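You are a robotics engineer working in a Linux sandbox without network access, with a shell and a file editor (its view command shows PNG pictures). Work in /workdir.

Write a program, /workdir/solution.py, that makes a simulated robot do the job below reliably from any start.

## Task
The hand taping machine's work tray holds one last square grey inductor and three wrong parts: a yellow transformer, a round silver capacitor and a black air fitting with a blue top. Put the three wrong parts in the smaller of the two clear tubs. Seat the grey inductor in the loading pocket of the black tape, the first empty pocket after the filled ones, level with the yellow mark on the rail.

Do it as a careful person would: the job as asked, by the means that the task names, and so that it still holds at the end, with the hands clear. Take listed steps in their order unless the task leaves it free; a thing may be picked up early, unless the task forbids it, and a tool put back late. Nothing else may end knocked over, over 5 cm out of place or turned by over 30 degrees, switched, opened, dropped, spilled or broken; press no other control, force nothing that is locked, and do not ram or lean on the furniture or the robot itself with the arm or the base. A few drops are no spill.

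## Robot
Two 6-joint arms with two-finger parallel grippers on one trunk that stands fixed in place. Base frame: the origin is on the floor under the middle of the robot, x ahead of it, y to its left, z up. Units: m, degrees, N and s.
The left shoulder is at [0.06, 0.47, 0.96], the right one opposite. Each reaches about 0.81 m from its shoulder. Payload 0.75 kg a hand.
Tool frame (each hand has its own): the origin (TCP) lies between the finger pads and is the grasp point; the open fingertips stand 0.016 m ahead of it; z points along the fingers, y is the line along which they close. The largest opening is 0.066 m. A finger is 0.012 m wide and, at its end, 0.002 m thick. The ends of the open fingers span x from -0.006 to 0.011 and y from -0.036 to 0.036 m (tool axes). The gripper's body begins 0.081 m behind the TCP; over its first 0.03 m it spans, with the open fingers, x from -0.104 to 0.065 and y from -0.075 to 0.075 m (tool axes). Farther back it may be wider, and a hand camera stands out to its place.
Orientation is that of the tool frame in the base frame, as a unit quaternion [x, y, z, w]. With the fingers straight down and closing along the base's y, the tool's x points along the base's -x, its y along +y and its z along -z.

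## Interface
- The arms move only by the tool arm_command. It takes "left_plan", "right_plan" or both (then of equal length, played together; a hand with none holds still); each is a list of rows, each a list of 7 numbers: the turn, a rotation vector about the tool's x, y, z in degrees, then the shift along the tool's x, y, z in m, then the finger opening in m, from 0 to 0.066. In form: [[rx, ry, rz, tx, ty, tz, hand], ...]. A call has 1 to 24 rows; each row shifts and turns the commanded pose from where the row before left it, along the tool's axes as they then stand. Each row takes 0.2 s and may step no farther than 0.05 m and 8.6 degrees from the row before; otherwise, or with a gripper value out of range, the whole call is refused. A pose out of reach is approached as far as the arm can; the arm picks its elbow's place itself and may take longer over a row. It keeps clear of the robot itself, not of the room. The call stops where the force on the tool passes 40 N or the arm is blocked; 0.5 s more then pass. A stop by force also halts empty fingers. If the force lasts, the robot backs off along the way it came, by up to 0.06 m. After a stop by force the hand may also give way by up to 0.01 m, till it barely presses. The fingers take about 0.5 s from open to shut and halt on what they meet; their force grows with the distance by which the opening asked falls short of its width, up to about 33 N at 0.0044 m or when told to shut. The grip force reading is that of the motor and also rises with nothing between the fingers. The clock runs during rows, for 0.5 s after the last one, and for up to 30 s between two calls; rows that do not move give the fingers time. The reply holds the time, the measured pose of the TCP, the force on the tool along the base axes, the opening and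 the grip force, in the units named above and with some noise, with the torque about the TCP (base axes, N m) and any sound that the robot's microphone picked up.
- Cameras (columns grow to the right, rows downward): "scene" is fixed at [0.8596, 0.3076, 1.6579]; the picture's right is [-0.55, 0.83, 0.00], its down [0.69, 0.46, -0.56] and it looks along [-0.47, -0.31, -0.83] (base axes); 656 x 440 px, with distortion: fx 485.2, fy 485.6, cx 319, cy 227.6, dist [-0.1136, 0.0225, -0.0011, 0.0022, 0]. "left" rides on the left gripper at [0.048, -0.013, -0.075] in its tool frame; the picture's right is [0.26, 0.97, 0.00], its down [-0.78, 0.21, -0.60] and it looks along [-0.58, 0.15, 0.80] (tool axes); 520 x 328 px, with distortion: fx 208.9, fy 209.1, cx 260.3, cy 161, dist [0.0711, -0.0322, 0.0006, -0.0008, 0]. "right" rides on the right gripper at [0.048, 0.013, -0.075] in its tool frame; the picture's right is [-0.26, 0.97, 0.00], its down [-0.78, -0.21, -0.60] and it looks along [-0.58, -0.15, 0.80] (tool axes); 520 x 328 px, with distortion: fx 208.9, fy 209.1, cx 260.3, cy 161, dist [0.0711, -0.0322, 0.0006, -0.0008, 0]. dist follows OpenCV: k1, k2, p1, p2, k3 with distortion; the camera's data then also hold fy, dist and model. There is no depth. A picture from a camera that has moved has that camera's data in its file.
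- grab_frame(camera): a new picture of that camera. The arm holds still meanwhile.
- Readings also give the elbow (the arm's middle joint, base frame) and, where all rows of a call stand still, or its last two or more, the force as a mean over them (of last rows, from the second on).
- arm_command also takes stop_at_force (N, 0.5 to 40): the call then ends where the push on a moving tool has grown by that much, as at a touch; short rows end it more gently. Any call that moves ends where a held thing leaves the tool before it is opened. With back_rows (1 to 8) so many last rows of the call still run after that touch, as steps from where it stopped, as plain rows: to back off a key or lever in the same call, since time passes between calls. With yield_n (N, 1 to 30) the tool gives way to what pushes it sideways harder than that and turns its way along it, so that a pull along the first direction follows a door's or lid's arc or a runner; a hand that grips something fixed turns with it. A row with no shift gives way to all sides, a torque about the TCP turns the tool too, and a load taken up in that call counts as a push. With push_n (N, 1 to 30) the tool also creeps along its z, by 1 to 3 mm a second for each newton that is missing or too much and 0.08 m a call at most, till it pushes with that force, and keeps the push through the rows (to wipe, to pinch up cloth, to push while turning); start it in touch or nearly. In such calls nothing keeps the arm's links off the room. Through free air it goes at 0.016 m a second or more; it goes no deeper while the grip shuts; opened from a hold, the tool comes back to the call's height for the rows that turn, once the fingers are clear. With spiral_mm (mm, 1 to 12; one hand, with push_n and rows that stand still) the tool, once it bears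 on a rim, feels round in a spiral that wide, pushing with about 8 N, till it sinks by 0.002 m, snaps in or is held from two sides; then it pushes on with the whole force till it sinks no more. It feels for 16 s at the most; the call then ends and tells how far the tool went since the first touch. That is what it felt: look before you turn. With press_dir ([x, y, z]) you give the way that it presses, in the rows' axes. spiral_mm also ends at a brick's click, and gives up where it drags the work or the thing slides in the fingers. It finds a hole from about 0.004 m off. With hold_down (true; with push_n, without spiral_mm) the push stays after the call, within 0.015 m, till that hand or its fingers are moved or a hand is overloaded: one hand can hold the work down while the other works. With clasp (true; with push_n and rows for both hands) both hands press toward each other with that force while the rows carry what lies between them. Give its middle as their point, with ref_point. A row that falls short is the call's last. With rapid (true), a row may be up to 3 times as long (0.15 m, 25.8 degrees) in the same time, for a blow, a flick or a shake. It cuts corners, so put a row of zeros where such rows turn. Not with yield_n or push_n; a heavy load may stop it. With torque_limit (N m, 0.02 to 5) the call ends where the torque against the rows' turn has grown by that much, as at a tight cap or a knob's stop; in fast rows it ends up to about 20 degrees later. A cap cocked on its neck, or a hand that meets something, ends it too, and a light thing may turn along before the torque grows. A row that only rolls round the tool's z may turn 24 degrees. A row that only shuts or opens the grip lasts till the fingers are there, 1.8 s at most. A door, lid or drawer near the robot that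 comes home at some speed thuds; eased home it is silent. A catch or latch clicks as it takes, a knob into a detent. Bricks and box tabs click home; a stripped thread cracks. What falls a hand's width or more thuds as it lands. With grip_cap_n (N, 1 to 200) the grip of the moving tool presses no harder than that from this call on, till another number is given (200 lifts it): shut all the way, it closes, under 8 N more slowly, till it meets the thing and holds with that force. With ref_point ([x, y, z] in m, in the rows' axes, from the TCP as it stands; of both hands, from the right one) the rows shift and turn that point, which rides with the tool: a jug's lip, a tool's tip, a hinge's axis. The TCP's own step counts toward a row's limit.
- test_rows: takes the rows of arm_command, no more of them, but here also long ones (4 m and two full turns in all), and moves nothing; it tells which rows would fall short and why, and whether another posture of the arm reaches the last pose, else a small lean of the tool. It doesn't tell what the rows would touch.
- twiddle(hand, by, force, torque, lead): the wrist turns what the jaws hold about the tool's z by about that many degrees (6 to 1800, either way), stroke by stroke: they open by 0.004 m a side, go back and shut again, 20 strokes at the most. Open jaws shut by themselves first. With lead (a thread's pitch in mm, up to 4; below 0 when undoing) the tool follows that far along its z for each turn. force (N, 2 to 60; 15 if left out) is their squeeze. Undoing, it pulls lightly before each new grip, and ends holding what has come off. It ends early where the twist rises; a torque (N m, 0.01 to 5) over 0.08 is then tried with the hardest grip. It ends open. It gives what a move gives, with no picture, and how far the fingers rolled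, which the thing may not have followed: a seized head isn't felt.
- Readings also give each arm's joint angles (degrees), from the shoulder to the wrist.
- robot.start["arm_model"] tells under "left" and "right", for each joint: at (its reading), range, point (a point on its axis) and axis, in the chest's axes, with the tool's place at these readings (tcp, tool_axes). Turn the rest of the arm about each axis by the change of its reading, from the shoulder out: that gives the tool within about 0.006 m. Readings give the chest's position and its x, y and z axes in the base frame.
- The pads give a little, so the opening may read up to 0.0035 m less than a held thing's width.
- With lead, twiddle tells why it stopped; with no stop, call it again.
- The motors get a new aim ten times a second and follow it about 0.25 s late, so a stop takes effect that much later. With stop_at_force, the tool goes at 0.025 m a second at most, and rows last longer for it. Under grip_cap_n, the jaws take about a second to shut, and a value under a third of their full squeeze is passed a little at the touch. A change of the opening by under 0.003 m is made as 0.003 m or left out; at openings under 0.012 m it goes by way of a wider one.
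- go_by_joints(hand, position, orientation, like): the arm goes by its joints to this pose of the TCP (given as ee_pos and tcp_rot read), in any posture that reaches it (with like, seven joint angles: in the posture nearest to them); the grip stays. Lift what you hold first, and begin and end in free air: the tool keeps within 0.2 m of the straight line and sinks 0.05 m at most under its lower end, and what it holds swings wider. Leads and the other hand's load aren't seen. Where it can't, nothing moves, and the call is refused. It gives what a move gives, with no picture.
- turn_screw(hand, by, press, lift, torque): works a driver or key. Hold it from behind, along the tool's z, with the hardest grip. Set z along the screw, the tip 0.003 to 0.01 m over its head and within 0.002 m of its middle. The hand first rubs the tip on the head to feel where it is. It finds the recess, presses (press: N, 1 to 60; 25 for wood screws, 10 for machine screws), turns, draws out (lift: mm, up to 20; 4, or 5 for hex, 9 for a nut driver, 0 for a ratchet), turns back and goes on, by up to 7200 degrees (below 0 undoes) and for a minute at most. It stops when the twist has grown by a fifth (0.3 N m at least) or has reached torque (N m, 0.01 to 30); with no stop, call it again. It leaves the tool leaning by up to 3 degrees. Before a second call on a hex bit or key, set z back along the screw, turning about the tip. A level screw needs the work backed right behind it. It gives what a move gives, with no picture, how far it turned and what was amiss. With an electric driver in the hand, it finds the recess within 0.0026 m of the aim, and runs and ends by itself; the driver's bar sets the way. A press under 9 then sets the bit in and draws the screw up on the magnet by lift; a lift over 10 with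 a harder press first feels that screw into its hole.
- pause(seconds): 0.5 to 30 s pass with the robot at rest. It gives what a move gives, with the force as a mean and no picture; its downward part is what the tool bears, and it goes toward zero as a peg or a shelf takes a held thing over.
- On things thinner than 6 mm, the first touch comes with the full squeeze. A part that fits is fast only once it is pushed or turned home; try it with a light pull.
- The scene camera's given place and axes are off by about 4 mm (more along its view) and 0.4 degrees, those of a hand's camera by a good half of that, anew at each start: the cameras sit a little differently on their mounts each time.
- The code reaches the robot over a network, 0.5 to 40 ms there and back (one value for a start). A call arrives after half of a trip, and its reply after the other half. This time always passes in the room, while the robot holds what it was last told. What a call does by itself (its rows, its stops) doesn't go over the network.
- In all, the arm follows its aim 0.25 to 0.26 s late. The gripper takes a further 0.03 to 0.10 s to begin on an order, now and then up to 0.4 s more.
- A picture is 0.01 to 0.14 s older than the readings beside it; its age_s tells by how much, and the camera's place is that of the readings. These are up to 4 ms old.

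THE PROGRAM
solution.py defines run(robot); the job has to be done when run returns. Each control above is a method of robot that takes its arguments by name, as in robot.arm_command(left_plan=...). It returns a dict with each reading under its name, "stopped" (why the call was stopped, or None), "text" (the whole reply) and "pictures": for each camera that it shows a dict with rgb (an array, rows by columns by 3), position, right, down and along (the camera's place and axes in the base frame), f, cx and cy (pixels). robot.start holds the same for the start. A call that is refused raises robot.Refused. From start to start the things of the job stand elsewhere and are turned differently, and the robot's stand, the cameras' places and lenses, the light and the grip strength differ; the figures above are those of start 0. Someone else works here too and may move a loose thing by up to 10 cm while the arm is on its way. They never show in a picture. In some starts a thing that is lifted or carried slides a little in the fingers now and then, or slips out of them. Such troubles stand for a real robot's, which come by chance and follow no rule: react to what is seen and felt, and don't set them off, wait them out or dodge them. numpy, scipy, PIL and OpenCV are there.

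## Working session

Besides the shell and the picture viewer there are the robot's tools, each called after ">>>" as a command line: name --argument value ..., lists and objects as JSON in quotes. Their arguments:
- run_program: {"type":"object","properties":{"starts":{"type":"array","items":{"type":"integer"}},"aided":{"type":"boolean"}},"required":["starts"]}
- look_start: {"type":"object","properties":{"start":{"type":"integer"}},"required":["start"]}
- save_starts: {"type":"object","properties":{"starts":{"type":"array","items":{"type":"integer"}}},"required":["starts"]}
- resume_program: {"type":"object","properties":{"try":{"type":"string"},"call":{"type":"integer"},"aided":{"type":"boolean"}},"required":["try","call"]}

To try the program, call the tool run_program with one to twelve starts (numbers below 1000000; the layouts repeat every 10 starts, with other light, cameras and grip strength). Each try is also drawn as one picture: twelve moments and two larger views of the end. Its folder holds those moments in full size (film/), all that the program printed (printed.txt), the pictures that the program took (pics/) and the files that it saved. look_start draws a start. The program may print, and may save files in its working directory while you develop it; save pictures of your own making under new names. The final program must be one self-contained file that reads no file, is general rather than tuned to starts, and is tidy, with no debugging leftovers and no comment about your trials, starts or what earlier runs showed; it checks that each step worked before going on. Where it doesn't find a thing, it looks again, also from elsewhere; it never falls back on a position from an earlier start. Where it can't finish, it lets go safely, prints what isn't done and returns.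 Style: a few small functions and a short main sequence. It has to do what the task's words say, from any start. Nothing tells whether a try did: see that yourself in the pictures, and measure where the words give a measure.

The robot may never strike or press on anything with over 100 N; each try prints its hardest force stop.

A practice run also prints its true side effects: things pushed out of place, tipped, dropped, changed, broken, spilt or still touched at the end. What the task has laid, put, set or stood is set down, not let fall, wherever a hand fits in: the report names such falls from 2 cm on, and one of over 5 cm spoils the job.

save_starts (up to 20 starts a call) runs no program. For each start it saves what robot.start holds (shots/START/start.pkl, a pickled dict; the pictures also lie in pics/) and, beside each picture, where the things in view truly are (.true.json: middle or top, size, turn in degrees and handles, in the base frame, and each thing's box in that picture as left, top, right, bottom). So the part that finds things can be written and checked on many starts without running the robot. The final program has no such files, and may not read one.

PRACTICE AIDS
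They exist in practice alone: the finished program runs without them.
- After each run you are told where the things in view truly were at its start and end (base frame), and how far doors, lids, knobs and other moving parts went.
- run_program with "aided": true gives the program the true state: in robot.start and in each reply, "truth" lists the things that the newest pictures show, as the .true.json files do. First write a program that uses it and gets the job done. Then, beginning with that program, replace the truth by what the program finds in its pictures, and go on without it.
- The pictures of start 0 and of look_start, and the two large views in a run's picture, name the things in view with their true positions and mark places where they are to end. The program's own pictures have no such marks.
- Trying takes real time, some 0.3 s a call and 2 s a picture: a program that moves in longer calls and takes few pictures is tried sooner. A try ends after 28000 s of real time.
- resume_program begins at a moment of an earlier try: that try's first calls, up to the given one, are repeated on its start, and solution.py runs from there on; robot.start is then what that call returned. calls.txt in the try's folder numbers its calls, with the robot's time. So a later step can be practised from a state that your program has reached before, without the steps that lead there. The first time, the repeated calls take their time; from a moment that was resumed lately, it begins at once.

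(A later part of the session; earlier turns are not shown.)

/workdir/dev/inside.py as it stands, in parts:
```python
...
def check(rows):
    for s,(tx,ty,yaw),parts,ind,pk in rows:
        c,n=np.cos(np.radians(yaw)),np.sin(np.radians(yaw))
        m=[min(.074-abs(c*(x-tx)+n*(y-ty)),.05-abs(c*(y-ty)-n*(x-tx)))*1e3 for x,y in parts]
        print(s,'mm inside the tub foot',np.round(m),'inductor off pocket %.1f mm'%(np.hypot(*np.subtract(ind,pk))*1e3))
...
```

>>> run_program --starts '[2310,4721,5832,7143,8254,9365,10476,11587,12698,13709]'

```text
start 2310: the program ran to its end; ended at 335 s after 184 calls; force stops 0; side effects: none; picture: runs/020_start2310/film.png
truly, at the start (base frame, m): transformer middle [0.495, -0.035, 0.803], turned 8.0 degrees; far hand taper reject tub middle [0.616, -0.064, 0.826], turned -106.0 degrees; capacitor middle [0.462, -0.103, 0.804], turned -44.0 degrees; air fitting middle [0.59, 0.289, 0.807], turned -19.0 degrees; inductor middle [0.542, 0.101, 0.807], turned -84.0 degrees; far hand taper loading pocket top [0.39, 0.16, 0.802], turned -90.0 degrees; inductor feed tub middle [0.514, 0.16, 0.818], turned -86.0 degrees; far hand taper feed button middle [0.308, -0.01, 0.778], slid to -0.0 (shut 0.0, open 0.004)
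truly, at the end (base frame, m): transformer middle [0.631, -0.081, 0.807], turned 59.0 degrees; far hand taper reject tub middle [0.616, -0.064, 0.826], turned -106.0 degrees; capacitor middle [0.645, -0.049, 0.808], turned -129.0 degrees; air fitting middle [0.612, -0.045, 0.811], turned -30.0 degrees; inductor middle [0.391, 0.159, 0.809], turned -90.0 degrees; far hand taper loading pocket top [0.39, 0.16, 0.802], turned -90.0 degrees; narrow carrier tape reel middle [0.459, -0.58, 0.828], turned 90.0 degrees; far hand taper sealing head middle [0.39, 0.66, 0.834], slid to -0.0 (shut 0.0, open 0.011); inductor feed tub middle [0.514, 0.16, 0.818], turned -86.0 degrees; far hand taper feed button middle [0.308, -0.01, 0.778], slid to -0.0 (shut 0.0, open 0.004); far hand taper power switch middle [0.577, 0.66, 0.975], turned to 25.0 degrees (shut -25.0, open 25.0)
truly, parts that move: far hand taper feed button slides from 0 (shut) to 4 (open) mm: -0 at the start, -0 to -0 on the way, -0 at the end; far hand taper supply spindle turns from 0 (shut) to 360 (open) degrees: -0.1 at the start, -0.1 to -0.1 on the way, -0.1 at the end; far hand taper sealing head slides from 0 (shut) to 11 (open) mm: -0 at the start, -0 to -0 on the way, -0 at the end; far hand taper power switch turns from -25 (shut) to 25 (open) degrees: 25 at the start, 25 to 25 on the way, 25 at the end; far hand taper heat dial turns from 0 (shut) to 210 (open) degrees: 140 at the start, 140 to 140 on the way, 140 at the end; far hand taper emergency stop button slides from 0 (shut) to 12 (open) mm: 0 at the start, 0 to 0 on the way, 0 at the end

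start 4721: the program ran to its end; ended at 291 s after 162 calls; force stops 0; side effects: none; picture: runs/020_start4721/film.png
truly, at the start (base frame, m): transformer middle [0.501, 0.029, 0.803], turned 107.0 degrees; far hand taper reject tub middle [0.62, -0.007, 0.826], turned -177.0 degrees; capacitor middle [0.473, -0.1, 0.804], turned 108.0 degrees; air fitting middle [0.582, 0.326, 0.807], turned -136.0 degrees; inductor middle [0.579, 0.122, 0.807], turned -84.0 degrees; far hand taper loading pocket top [0.39, 0.16, 0.802], turned -90.0 degrees; far hand taper feed button middle [0.308, -0.01, 0.778], slid to -0.0 (shut 0.0, open 0.004); inductor feed tub middle [0.55, 0.18, 0.818], turned -86.0 degrees; far hand taper power switch middle [0.577, 0.66, 0.975], turned to 25.0 degrees (shut -25.0, open 25.0)
truly, at the end (base frame, m): transformer middle [0.614, 0.027, 0.809], turned 160.0 degrees; far hand taper reject tub middle [0.62, -0.007, 0.826], turned -177.0 degrees; capacitor middle [0.633, 0.017, 0.808], turned -109.0 degrees; air fitting middle [0.601, -0.036, 0.811], turned -150.0 degrees; inductor middle [0.388, 0.158, 0.809], turned -91.0 degrees; far hand taper loading pocket top [0.39, 0.16, 0.802], turned -90.0 degrees; narrow carrier tape reel middle [0.459, -0.58, 0.828], turned 90.0 degrees; far hand taper supply spindle middle [0.467, -0.58, 0.83], turned to -0.1 degrees (shut 0.0, open 360.0); inductor feed tub middle [0.55, 0.18, 0.818], turned -86.0 degrees; far hand taper feed button middle [0.308, -0.01, 0.778], slid to -0.0 (shut 0.0, open 0.004)
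truly, parts that move: far hand taper feed button slides from 0 (shut) to 4 (open) mm: -0 at the start, -0 to -0 on the way, -0 at the end; far hand taper power switch turns from -25 (shut) to 25 (open) degrees: 25 at the start, 25 to 25 on the way, 25 at the end; far hand taper supply spindle turns from 0 (shut) to 360 (open) degrees: -0.1 at the start, -0.1 to -0.1 on the way, -0.1 at the end; far hand taper sealing head slides from 0 (shut) to 11 (open) mm: -0 at the start, -0 to -0 on the way, -0 at the end; far hand taper heat dial turns from 0 (shut) to 210 (open) degrees: 140 at the start, 140 to 140 on the way, 140 at the end; far hand taper emergency stop button slides from 0 (shut) to 12 (open) mm: 0 at the start, 0 to 0 on the way, 0 at the end

start 5832: the program ran to its end; ended at 323 s after 182 calls; force stops 0; side effects: none; picture: runs/020_start5832/film.png
truly, at the start (base frame, m): transformer middle [0.494, -0.148, 0.803], turned -127.0 degrees; far hand taper reject tub middle [0.611, -0.136, 0.826], turned 171.0 degrees; capacitor middle [0.462, -0.105, 0.804], turned 113.0 degrees; air fitting middle [0.555, 0.247, 0.807], turned -68.0 degrees; inductor middle [0.542, 0.052, 0.807], turned -84.0 degrees; far hand taper loading pocket top [0.39, 0.11, 0.802], turned -90.0 degrees; far hand taper feed button middle [0.308, -0.06, 0.778], slid to -0.0 (shut 0.0, open 0.004); inductor feed tub middle [0.513, 0.11, 0.818], turned -86.0 degrees
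truly, at the end (base frame, m): transformer middle [0.604, -0.115, 0.807], turned -51.0 degrees; far hand taper reject tub middle [0.611, -0.136, 0.826], turned 171.0 degrees; capacitor middle [0.598, -0.15, 0.808], turned 157.0 degrees; inductor middle [0.39, 0.108, 0.809], turned -90.0 degrees; far hand taper loading pocket top [0.39, 0.11, 0.802], turned -90.0 degrees; far hand taper sealing head middle [0.39, 0.61, 0.834], slid to -0.0 (shut 0.0, open 0.011); narrow carrier tape reel middle [0.459, -0.63, 0.828], turned 90.0 degrees; far hand taper supply spindle middle [0.468, -0.63, 0.83], turned to -0.1 degrees (shut 0.0, open 360.0); far hand taper feed button middle [0.308, -0.06, 0.778], slid to -0.0 (shut 0.0, open 0.004); inductor feed tub middle [0.513, 0.11, 0.818], turned -86.0 degrees
truly, parts that move: far hand taper feed button slides from 0 (shut) to 4 (open) mm: -0 at the start, -0 to -0 on the way, -0 at the end; far hand taper supply spindle turns from 0 (shut) to 360 (open) degrees: -0.1 at the start, -0.1 to -0.1 on the way, -0.1 at the end; far hand taper sealing head slides from 0 (shut) to 11 (open) mm: -0 at the start, -0 to -0 on the way, -0 at the end; far hand taper heat dial turns from 0 (shut) to 210 (open) degrees: 140 at the start, 140 to 140 on the way, 140 at the end

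start 7143: the program ran to its end; ended at 329 s after 188 calls; force stops 0; side effects: none; picture: runs/020_start7143/film.png
truly, at the start (base frame, m): transformer middle [0.48, -0.081, 0.803], turned 47.0 degrees; far hand taper reject tub middle [0.635, -0.024, 0.826], turned -93.0 degrees; capacitor middle [0.522, -0.061, 0.804], turned -128.0 degrees; air fitting middle [0.47, 0.342, 0.807], turned 99.0 degrees; inductor middle [0.579, 0.143, 0.807], turned -84.0 degrees; far hand taper loading pocket top [0.39, 0.16, 0.802], turned -90.0 degrees; far hand taper feed button middle [0.308, -0.01, 0.778], slid to -0.0 (shut 0.0, open 0.004); inductor feed tub middle [0.55, 0.201, 0.818], turned -86.0 degrees
truly, at the end (base frame, m): transformer middle [0.644, -0.017, 0.811], turned 99.0 degrees; far hand taper reject tub middle [0.635, -0.024, 0.826], turned -93.0 degrees; capacitor middle [0.671, -0.035, 0.808], turned 5.0 degrees; air fitting middle [0.606, -0.006, 0.809], turned 45.0 degrees; inductor middle [0.39, 0.159, 0.809], turned -86.0 degrees; far hand taper loading pocket top [0.39, 0.16, 0.802], turned -90.0 degrees; narrow carrier tape reel middle [0.459, -0.58, 0.828], turned 90.0 degrees; far hand taper supply spindle middle [0.467, -0.58, 0.83], turned to -0.1 degrees (shut 0.0, open 360.0); inductor feed tub middle [0.55, 0.201, 0.818], turned -86.0 degrees; far hand taper feed button middle [0.308, -0.01, 0.778], slid to -0.0 (shut 0.0, open 0.004)
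truly, parts that move: far hand taper feed button slides from 0 (shut) to 4 (open) mm: -0 at the start, -0 to -0 on the way, -0 at the end; far hand taper supply spindle turns from 0 (shut) to 360 (open) degrees: -0.1 at the start, -0.1 to -0.1 on the way, -0.1 at the end; far hand taper sealing head slides from 0 (shut) to 11 (open) mm: -0 at the start, -0 to -0 on the way, -0 at the end; far hand taper heat dial turns from 0 (shut) to 210 (open) degrees: 140 at the start, 140 to 140 on the way, 140 at the end; far hand taper power switch turns from -25 (shut) to 25 (open) degrees: 25 at the start, 25 to 25 on the way, 25 at the end; far hand taper emergency stop button slides from 0 (shut) to 12 (open) mm: 0 at the start, 0 to 0 on the way, 0 at the end

start 8254: the program ran to its end; ended at 370 s after 204 calls; force stops 0; side effects: none; picture: runs/020_start8254/film.png
truly, at the start (base frame, m): transformer middle [0.468, -0.037, 0.803], turned 87.0 degrees; far hand taper reject tub middle [0.61, -0.084, 0.826], turned 165.0 degrees; capacitor middle [0.468, -0.098, 0.804], turned 102.0 degrees; air fitting middle [0.582, 0.303, 0.807], turned -89.0 degrees; inductor middle [0.542, 0.052, 0.807], turned -84.0 degrees; far hand taper loading pocket top [0.39, 0.11, 0.802], turned -90.0 degrees; far hand taper feed button middle [0.308, -0.06, 0.778], slid to -0.0 (shut 0.0, open 0.004); inductor feed tub middle [0.513, 0.11, 0.818], turned -86.0 degrees
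truly, at the end (base frame, m): transformer middle [0.564, -0.122, 0.807], turned 51.0 degrees; far hand taper reject tub middle [0.579, -0.141, 0.826], turned 164.0 degrees; capacitor middle [0.609, -0.135, 0.808], turned 149.0 degrees; air fitting middle [0.548, -0.153, 0.811], turned -84.0 degrees; inductor middle [0.389, 0.111, 0.809], turned -90.0 degrees; far hand taper loading pocket top [0.39, 0.11, 0.802], turned -90.0 degrees; far hand taper feed button middle [0.308, -0.06, 0.778], slid to -0.0 (shut 0.0, open 0.004); narrow carrier tape reel middle [0.459, -0.63, 0.828], turned 90.0 degrees; inductor feed tub middle [0.513, 0.11, 0.818], turned -86.0 degrees
truly, parts that move: far hand taper feed button slides from 0 (shut) to 4 (open) mm: -0 at the start, -0 to -0 on the way, -0 at the end; far hand taper supply spindle turns from 0 (shut) to 360 (open) degrees: -0.1 at the start, -0.1 to -0.1 on the way, -0.1 at the end; far hand taper sealing head slides from 0 (shut) to 11 (open) mm: -0 at the start, -0 to -0 on the way, -0 at the end; far hand taper heat dial turns from 0 (shut) to 210 (open) degrees: 140 at the start, 140 to 140 on the way, 140 at the end; far hand taper power switch turns from -25 (shut) to 25 (open) degrees: 25 at the start, 25 to 25 on the way, 25 at the end; far hand taper emergency stop button slides from 0 (shut) to 12 (open) mm: 0 at the start, 0 to 0 on the way, 0 at the end

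start 9365: the program ran to its end; ended at 376 s after 221 calls; force stops 0; side effects: none; picture: runs/020_start9365/film.png
truly, at the start (base frame, m): transformer middle [0.519, -0.078, 0.803], turned 87.0 degrees; far hand taper reject tub middle [0.605, -0.115, 0.826], turned -93.0 degrees; capacitor middle [0.521, -0.188, 0.804], turned -78.0 degrees; air fitting middle [0.539, 0.251, 0.807], turned 79.0 degrees; inductor middle [0.549, 0.052, 0.807], turned -84.0 degrees; far hand taper loading pocket top [0.39, 0.11, 0.802], turned -90.0 degrees; far hand taper feed button middle [0.308, -0.06, 0.778], slid to -0.0 (shut 0.0, open 0.004); inductor feed tub middle [0.52, 0.11, 0.818], turned -86.0 degrees
truly, at the end (base frame, m): transformer middle [0.619, -0.122, 0.807], turned 95.0 degrees; far hand taper reject tub middle [0.605, -0.115, 0.826], turned -93.0 degrees; capacitor middle [0.622, -0.07, 0.808], turned -80.0 degrees; air fitting middle [0.591, -0.107, 0.811], turned 59.0 degrees; inductor middle [0.392, 0.109, 0.809], turned -90.0 degrees; far hand taper loading pocket top [0.39, 0.11, 0.802], turned -90.0 degrees; narrow carrier tape reel middle [0.459, -0.63, 0.828], turned 90.0 degrees; far hand taper feed button middle [0.308, -0.06, 0.778], slid to -0.0 (shut 0.0, open 0.004); far hand taper supply spindle middle [0.468, -0.63, 0.83], turned to -0.1 degrees (shut 0.0, open 360.0); inductor feed tub middle [0.52, 0.11, 0.818], turned -86.0 degrees
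truly, parts that move: far hand taper feed button slides from 0 (shut) to 4 (open) mm: -0 at the start, -0 to -0 on the way, -0 at the end; far hand taper supply spindle turns from 0 (shut) to 360 (open) degrees: -0.1 at the start, -0.1 to -0.1 on the way, -0.1 at the end; far hand taper sealing head slides from 0 (shut) to 11 (open) mm: -0 at the start, -0 to -0 on the way, -0 at the end; far hand taper heat dial turns from 0 (shut) to 210 (open) degrees: 140 at the start, 140 to 140 on the way, 140 at the end

start 10476: the program ran to its end; ended at 333 s after 186 calls; force stops 0; side effects: none; picture: runs/020_start10476/film.png
truly, at the start (base frame, m): transformer middle [0.541, -0.126, 0.803], turned 129.0 degrees; far hand taper reject tub middle [0.635, -0.081, 0.826], turned -93.0 degrees; capacitor middle [0.49, -0.073, 0.804], turned -96.0 degrees; air fitting middle [0.562, 0.295, 0.807], turned 82.0 degrees; inductor middle [0.579, 0.086, 0.807], turned -84.0 degrees; far hand taper loading pocket top [0.39, 0.11, 0.802], turned -90.0 degrees; narrow carrier tape reel middle [0.459, -0.63, 0.828], turned 90.0 degrees; far hand taper supply spindle middle [0.468, -0.63, 0.83], turned to -0.1 degrees (shut 0.0, open 360.0); inductor feed tub middle [0.55, 0.144, 0.818], turned -86.0 degrees; far hand taper feed button middle [0.308, -0.06, 0.778], slid to -0.0 (shut 0.0, open 0.004); far hand taper sealing head middle [0.39, 0.61, 0.834], slid to -0.0 (shut 0.0, open 0.011)
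truly, at the end (base frame, m): transformer middle [0.645, -0.097, 0.807], turned 178.0 degrees; far hand taper reject tub middle [0.635, -0.081, 0.826], turned -93.0 degrees; capacitor middle [0.645, -0.061, 0.808], turned -52.0 degrees; air fitting middle [0.62, -0.107, 0.811], turned 77.0 degrees; inductor middle [0.391, 0.11, 0.809], turned -90.0 degrees; far hand taper loading pocket top [0.39, 0.11, 0.802], turned -90.0 degrees; far hand taper sealing head middle [0.39, 0.61, 0.834], slid to -0.0 (shut 0.0, open 0.011); far hand taper feed button middle [0.308, -0.06, 0.778], slid to -0.0 (shut 0.0, open 0.004); narrow carrier tape reel middle [0.459, -0.63, 0.828], turned 90.0 degrees; inductor feed tub middle [0.55, 0.144, 0.818], turned -86.0 degrees; far hand taper heat dial middle [0.579, 0.6, 0.885], turned to 140.0 degrees (shut 0.0, open 210.0)
truly, parts that move: far hand taper supply spindle turns from 0 (shut) to 360 (open) degrees: -0.1 at the start, -0.1 to -0.1 on the way, -0.1 at the end; far hand taper feed button slides from 0 (shut) to 4 (open) mm: -0 at the start, -0 to -0 on the way, -0 at the end; far hand taper sealing head slides from 0 (shut) to 11 (open) mm: -0 at the start, -0 to -0 on the way, -0 at the end; far hand taper heat dial turns from 0 (shut) to 210 (open) degrees: 140 at the start, 140 to 140 on the way, 140 at the end; far hand taper power switch turns from -25 (shut) to 25 (open) degrees: 25 at the start, 25 to 25 on the way, 25 at the end

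start 11587: the program ran to its end; ended at 335 s after 188 calls; force stops 0; side effects: none; picture: runs/020_start11587/film.png
truly, at the start (base frame, m): transformer middle [0.516, -0.004, 0.803], turned -81.0 degrees; far hand taper reject tub middle [0.606, -0.065, 0.826], turned -93.0 degrees; capacitor middle [0.467, -0.079, 0.804], turned -70.0 degrees; air fitting middle [0.576, 0.291, 0.807], turned 64.0 degrees; inductor middle [0.55, 0.102, 0.807], turned -84.0 degrees; far hand taper loading pocket top [0.39, 0.16, 0.802], turned -90.0 degrees; far hand taper feed button middle [0.308, -0.01, 0.778], slid to -0.0 (shut 0.0, open 0.004); inductor feed tub middle [0.521, 0.16, 0.818], turned -86.0 degrees
truly, at the end (base frame, m): transformer middle [0.616, -0.068, 0.807], turned -86.0 degrees; far hand taper reject tub middle [0.604, -0.065, 0.826], turned -93.0 degrees; capacitor middle [0.634, -0.021, 0.808], turned -7.0 degrees; air fitting middle [0.594, -0.03, 0.811], turned 59.0 degrees; inductor middle [0.391, 0.16, 0.809], turned -89.0 degrees; far hand taper loading pocket top [0.39, 0.16, 0.802], turned -90.0 degrees; narrow carrier tape reel middle [0.459, -0.58, 0.828], turned 90.0 degrees; far hand taper supply spindle middle [0.468, -0.58, 0.83], turned to -0.1 degrees (shut 0.0, open 360.0); inductor feed tub middle [0.521, 0.16, 0.818], turned -86.0 degrees; far hand taper feed button middle [0.308, -0.01, 0.778], slid to -0.0 (shut 0.0, open 0.004)
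truly, parts that move: far hand taper feed button slides from 0 (shut) to 4 (open) mm: -0 at the start, -0 to -0 on the way, -0 at the end; far hand taper supply spindle turns from 0 (shut) to 360 (open) degrees: -0.1 at the start, -0.1 to -0.1 on the way, -0.1 at the end; far hand taper sealing head slides from 0 (shut) to 11 (open) mm: -0 at the start, -0 to -0 on the way, -0 at the end; far hand taper power switch turns from -25 (shut) to 25 (open) degrees: 25 at the start, 25 to 25 on the way, 25 at the end; far hand taper heat dial turns from 0 (shut) to 210 (open) degrees: 140 at the start, 140 to 140 on the way, 140 at the end; far hand taper emergency stop button slides from 0 (shut) to 12 (open) mm: 0 at the start, 0 to 0 on the way, 0 at the end

start 12698: the program ran to its end; ended at 406 s after 230 calls; force stops 0; side effects: none; picture: runs/020_start12698/film.png
truly, at the start (base frame, m): transformer middle [0.537, -0.078, 0.803], turned 70.0 degrees; far hand taper reject tub middle [0.671, -0.14, 0.826], turned 84.0 degrees; capacitor middle [0.58, -0.183, 0.804], turned -56.0 degrees; air fitting middle [0.618, 0.224, 0.807], turned 21.0 degrees; inductor middle [0.629, 0.034, 0.807], turned -84.0 degrees; far hand taper loading pocket top [0.44, 0.06, 0.802], turned -90.0 degrees; far hand taper feed button middle [0.358, -0.11, 0.778], slid to -0.0 (shut 0.0, open 0.004); inductor feed tub middle [0.6, 0.093, 0.818], turned -86.0 degrees
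truly, at the end (base frame, m): transformer middle [0.688, -0.156, 0.807], turned 16.0 degrees; far hand taper reject tub middle [0.671, -0.14, 0.826], turned 84.0 degrees; capacitor middle [0.694, -0.122, 0.808], turned -84.0 degrees; air fitting middle [0.668, -0.136, 0.811], turned -69.0 degrees; inductor middle [0.438, 0.058, 0.809], turned 5.0 degrees; far hand taper loading pocket top [0.44, 0.06, 0.802], turned -90.0 degrees; far hand taper feed button middle [0.358, -0.11, 0.778], slid to -0.0 (shut 0.0, open 0.004)
truly, parts that move: far hand taper feed button slides from 0 (shut) to 4 (open) mm: -0 at the start, -0 to -0 on the way, -0 at the end; far hand taper sealing head slides from 0 (shut) to 11 (open) mm: -0 at the start, -0 to -0 on the way, -0 at the end; far hand taper heat dial turns from 0 (shut) to 210 (open) degrees: 140 at the start, 140 to 140 on the way, 140 at the end; far hand taper emergency stop button slides from 0 (shut) to 12 (open) mm: 0 at the start, 0 to 0 on the way, 0 at the end

start 13709: the program ran to its end; ended at 330 s after 184 calls; force stops 0; side effects: none; picture: runs/020_start13709/film.png
truly, at the start (base frame, m): transformer middle [0.471, -0.109, 0.803], turned -61.0 degrees; far hand taper reject tub middle [0.646, -0.104, 0.826], turned 84.0 degrees; capacitor middle [0.465, 0.013, 0.804], turned -42.0 degrees; air fitting middle [0.458, 0.291, 0.807], turned 100.0 degrees; inductor middle [0.579, 0.094, 0.807], turned -84.0 degrees; far hand taper loading pocket top [0.39, 0.11, 0.802], turned -90.0 degrees; far hand taper feed button middle [0.308, -0.06, 0.778], slid to -0.0 (shut 0.0, open 0.004); inductor feed tub middle [0.55, 0.152, 0.818], turned -86.0 degrees
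truly, at the end (base frame, m): transformer middle [0.659, -0.114, 0.807], turned -82.0 degrees; far hand taper reject tub middle [0.646, -0.104, 0.826], turned 84.0 degrees; capacitor middle [0.656, -0.059, 0.808], turned -81.0 degrees; air fitting middle [0.631, -0.062, 0.809], turned -8.0 degrees; inductor middle [0.391, 0.111, 0.809], turned -90.0 degrees; far hand taper loading pocket top [0.39, 0.11, 0.802], turned -90.0 degrees; far hand taper feed button middle [0.308, -0.06, 0.778], slid to -0.0 (shut 0.0, open 0.004); narrow carrier tape reel middle [0.459, -0.63, 0.828], turned 90.0 degrees; far hand taper supply spindle middle [0.468, -0.63, 0.83], turned to -0.1 degrees (shut 0.0, open 360.0); inductor feed tub middle [0.55, 0.152, 0.818], turned -86.0 degrees
truly, parts that move: far hand taper feed button slides from 0 (shut) to 4 (open) mm: -0 at the start, -0 to -0 on the way, -0 at the end; far hand taper supply spindle turns from 0 (shut) to 360 (open) degrees: -0.1 at the start, -0.1 to -0.1 on the way, -0.1 at the end; far hand taper sealing head slides from 0 (shut) to 11 (open) mm: -0 at the start, -0 to -0 on the way, -0 at the end; far hand taper heat dial turns from 0 (shut) to 210 (open) degrees: 140 at the start, 140 to 140 on the way, 140 at the end
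```

```bash
cd /workdir/runs; for r in 020_start*; do echo "$r printed: [$(cat $r/printed.txt)]"; done; cd ../dev; python3 - <<'EOF'
from inside import check
check([
(2310,(.616,-.064,-106),[(.631,-.081),(.645,-.049),(.612,-.045)],(.391,.159),(.39,.16)),
(4721,(.62,-.007,-177),[(.614,.027),(.633,.017),(.601,-.036)],(.388,.158),(.39,.16)),
(5832,(.611,-.136,171),[(.604,-.115),(.598,-.15)],(.39,.108),(.39,.11)),
(7143,(.635,-.024,-93),[(.644,-.017),(.671,-.035),(.606,-.006)],(.39,.159),(.39,.16)),
(8254,(.579,-.141,164),[(.564,-.122),(.609,-.135),(.548,-.153)],(.389,.111),(.39,.11)),
(9365,(.605,-.115,-93),[(.619,-.122),(.622,-.07),(.591,-.107)],(.392,.109),(.39,.11)),
(10476,(.635,-.081,-93),[(.645,-.097),(.645,-.061),(.62,-.107)],(.391,.11),(.39,.11)),
(11587,(.604,-.065,-93),[(.616,-.068),(.634,-.021),(.594,-.03)],(.391,.16),(.39,.16)),
(12698,(.671,-.14,84),[(.688,-.156),(.694,-.122),(.668,-.136)],(.438,.058),(.44,.06)),
(13709,(.646,-.104,84),[(.659,-.114),(.656,-.059),(.631,-.062)],(.391,.111),(.39,.11))])
import cv2,glob,numpy as np
tiles=[]
for s in (2310,4721,5832,7143,8254,9365,10476,11587,12698,13709):
    P=lambda side: sorted(glob.glob(f'/workdir/runs/020_start{s}/pics/*_{side}.png'))
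    a=cv2.imread(P('right')[-2])[:170,110:410]; b=cv2.imread(P('left')[-1])[:120,110:410]
    t=np.vstack([a,b]); cv2.putText(t,str(s),(4,16),0,.55,(0,0,255),2); tiles.append(t)
cv2.imwrite('/tmp/check.png',np.vstack([np.hstack(tiles[:5]),np.hstack(tiles[5:])]))
EOF
cmp /workdir/solution.py /workdir/runs/020_start13709/solution.py && echo same file
```

```text
020_start10476 printed: []
020_start11587 printed: []
020_start12698 printed: []
020_start13709 printed: []
020_start2310 printed: []
020_start4721 printed: []
020_start5832 printed: []
020_start7143 printed: []
020_start8254 printed: []
020_start9365 printed: []
2310 mm inside the tub foot [31. 26. 41.] inductor off pocket 1.4 mm
4721 mm inside the tub foot [16. 27. 22.] inductor off pocket 2.8 mm
5832 mm inside the tub foot [30. 34.] inductor off pocket 2.0 mm
7143 mm inside the tub foot [41. 13. 20.] inductor off pocket 1.0 mm
8254 mm inside the tub foot [36. 36. 30.] inductor off pocket 1.4 mm
9365 mm inside the tub foot [36. 28. 36.] inductor off pocket 2.2 mm
10476 mm inside the tub foot [39. 41. 36.] inductor off pocket 1.0 mm
11587 mm inside the tub foot [38. 22. 38.] inductor off pocket 1.0 mm
12698 mm inside the tub foot [31. 29. 47.] inductor off pocket 2.8 mm
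13709 mm inside the tub foot [36. 28. 31.] inductor off pocket 1.4 mm
same file
```

View /tmp/check.png

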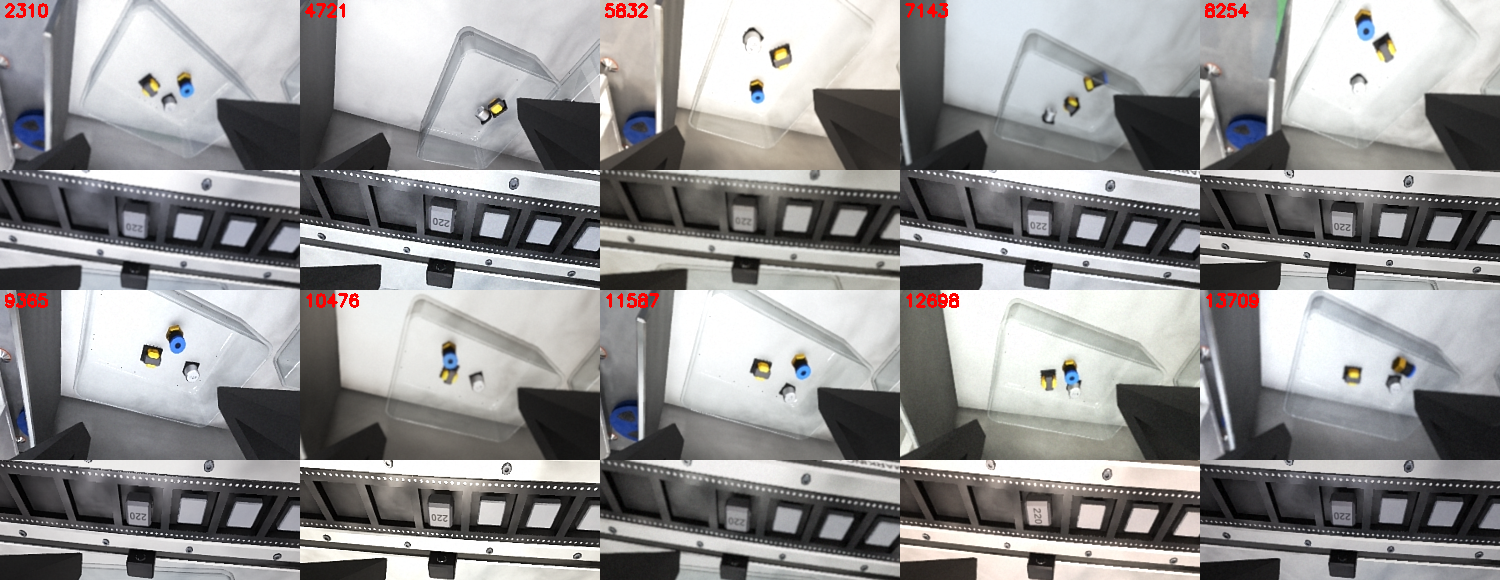

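View /workdir/runs/020_start8254/film.png

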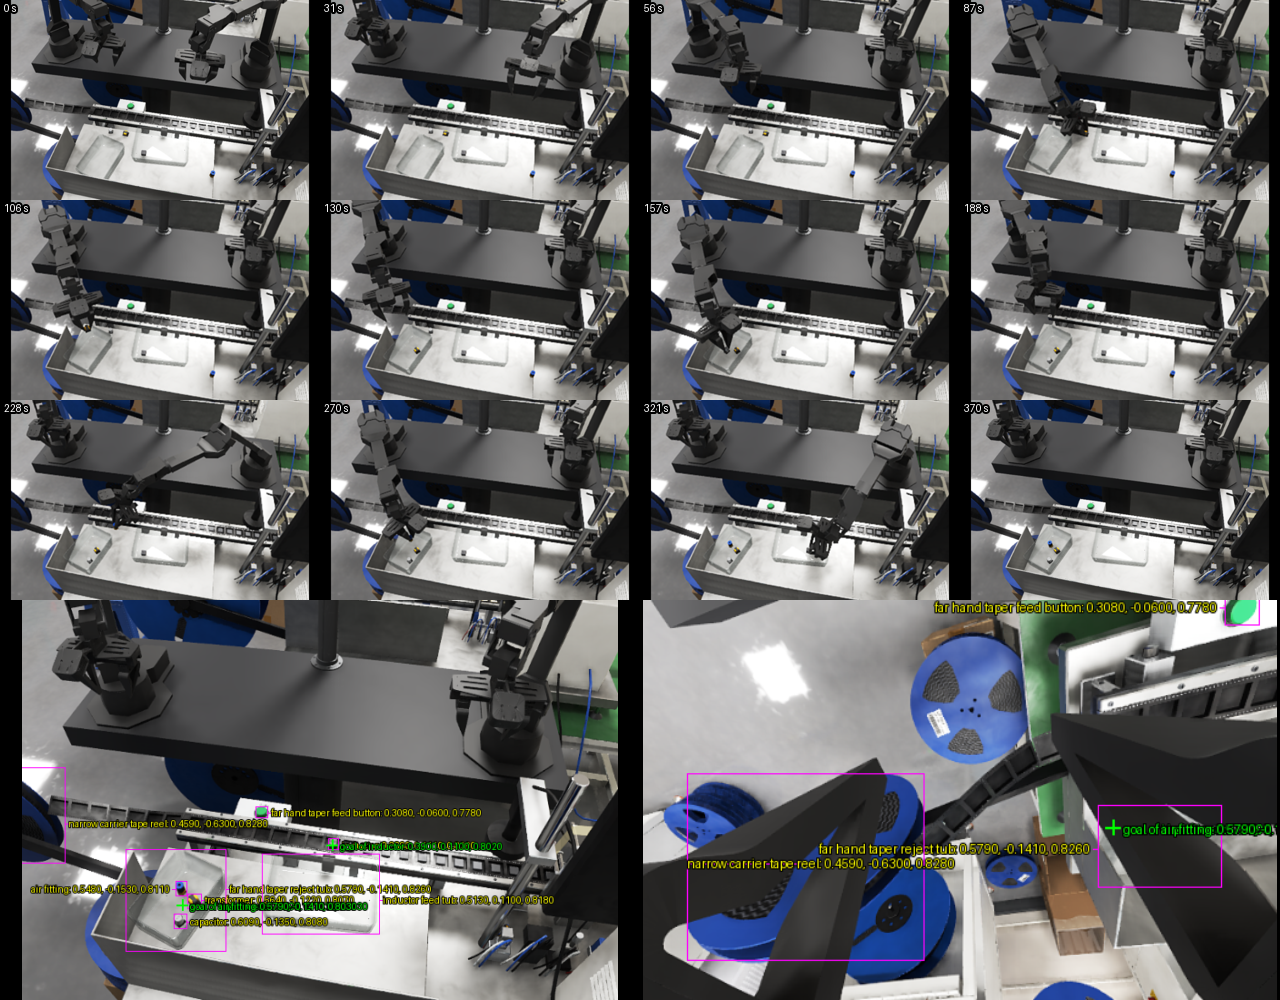

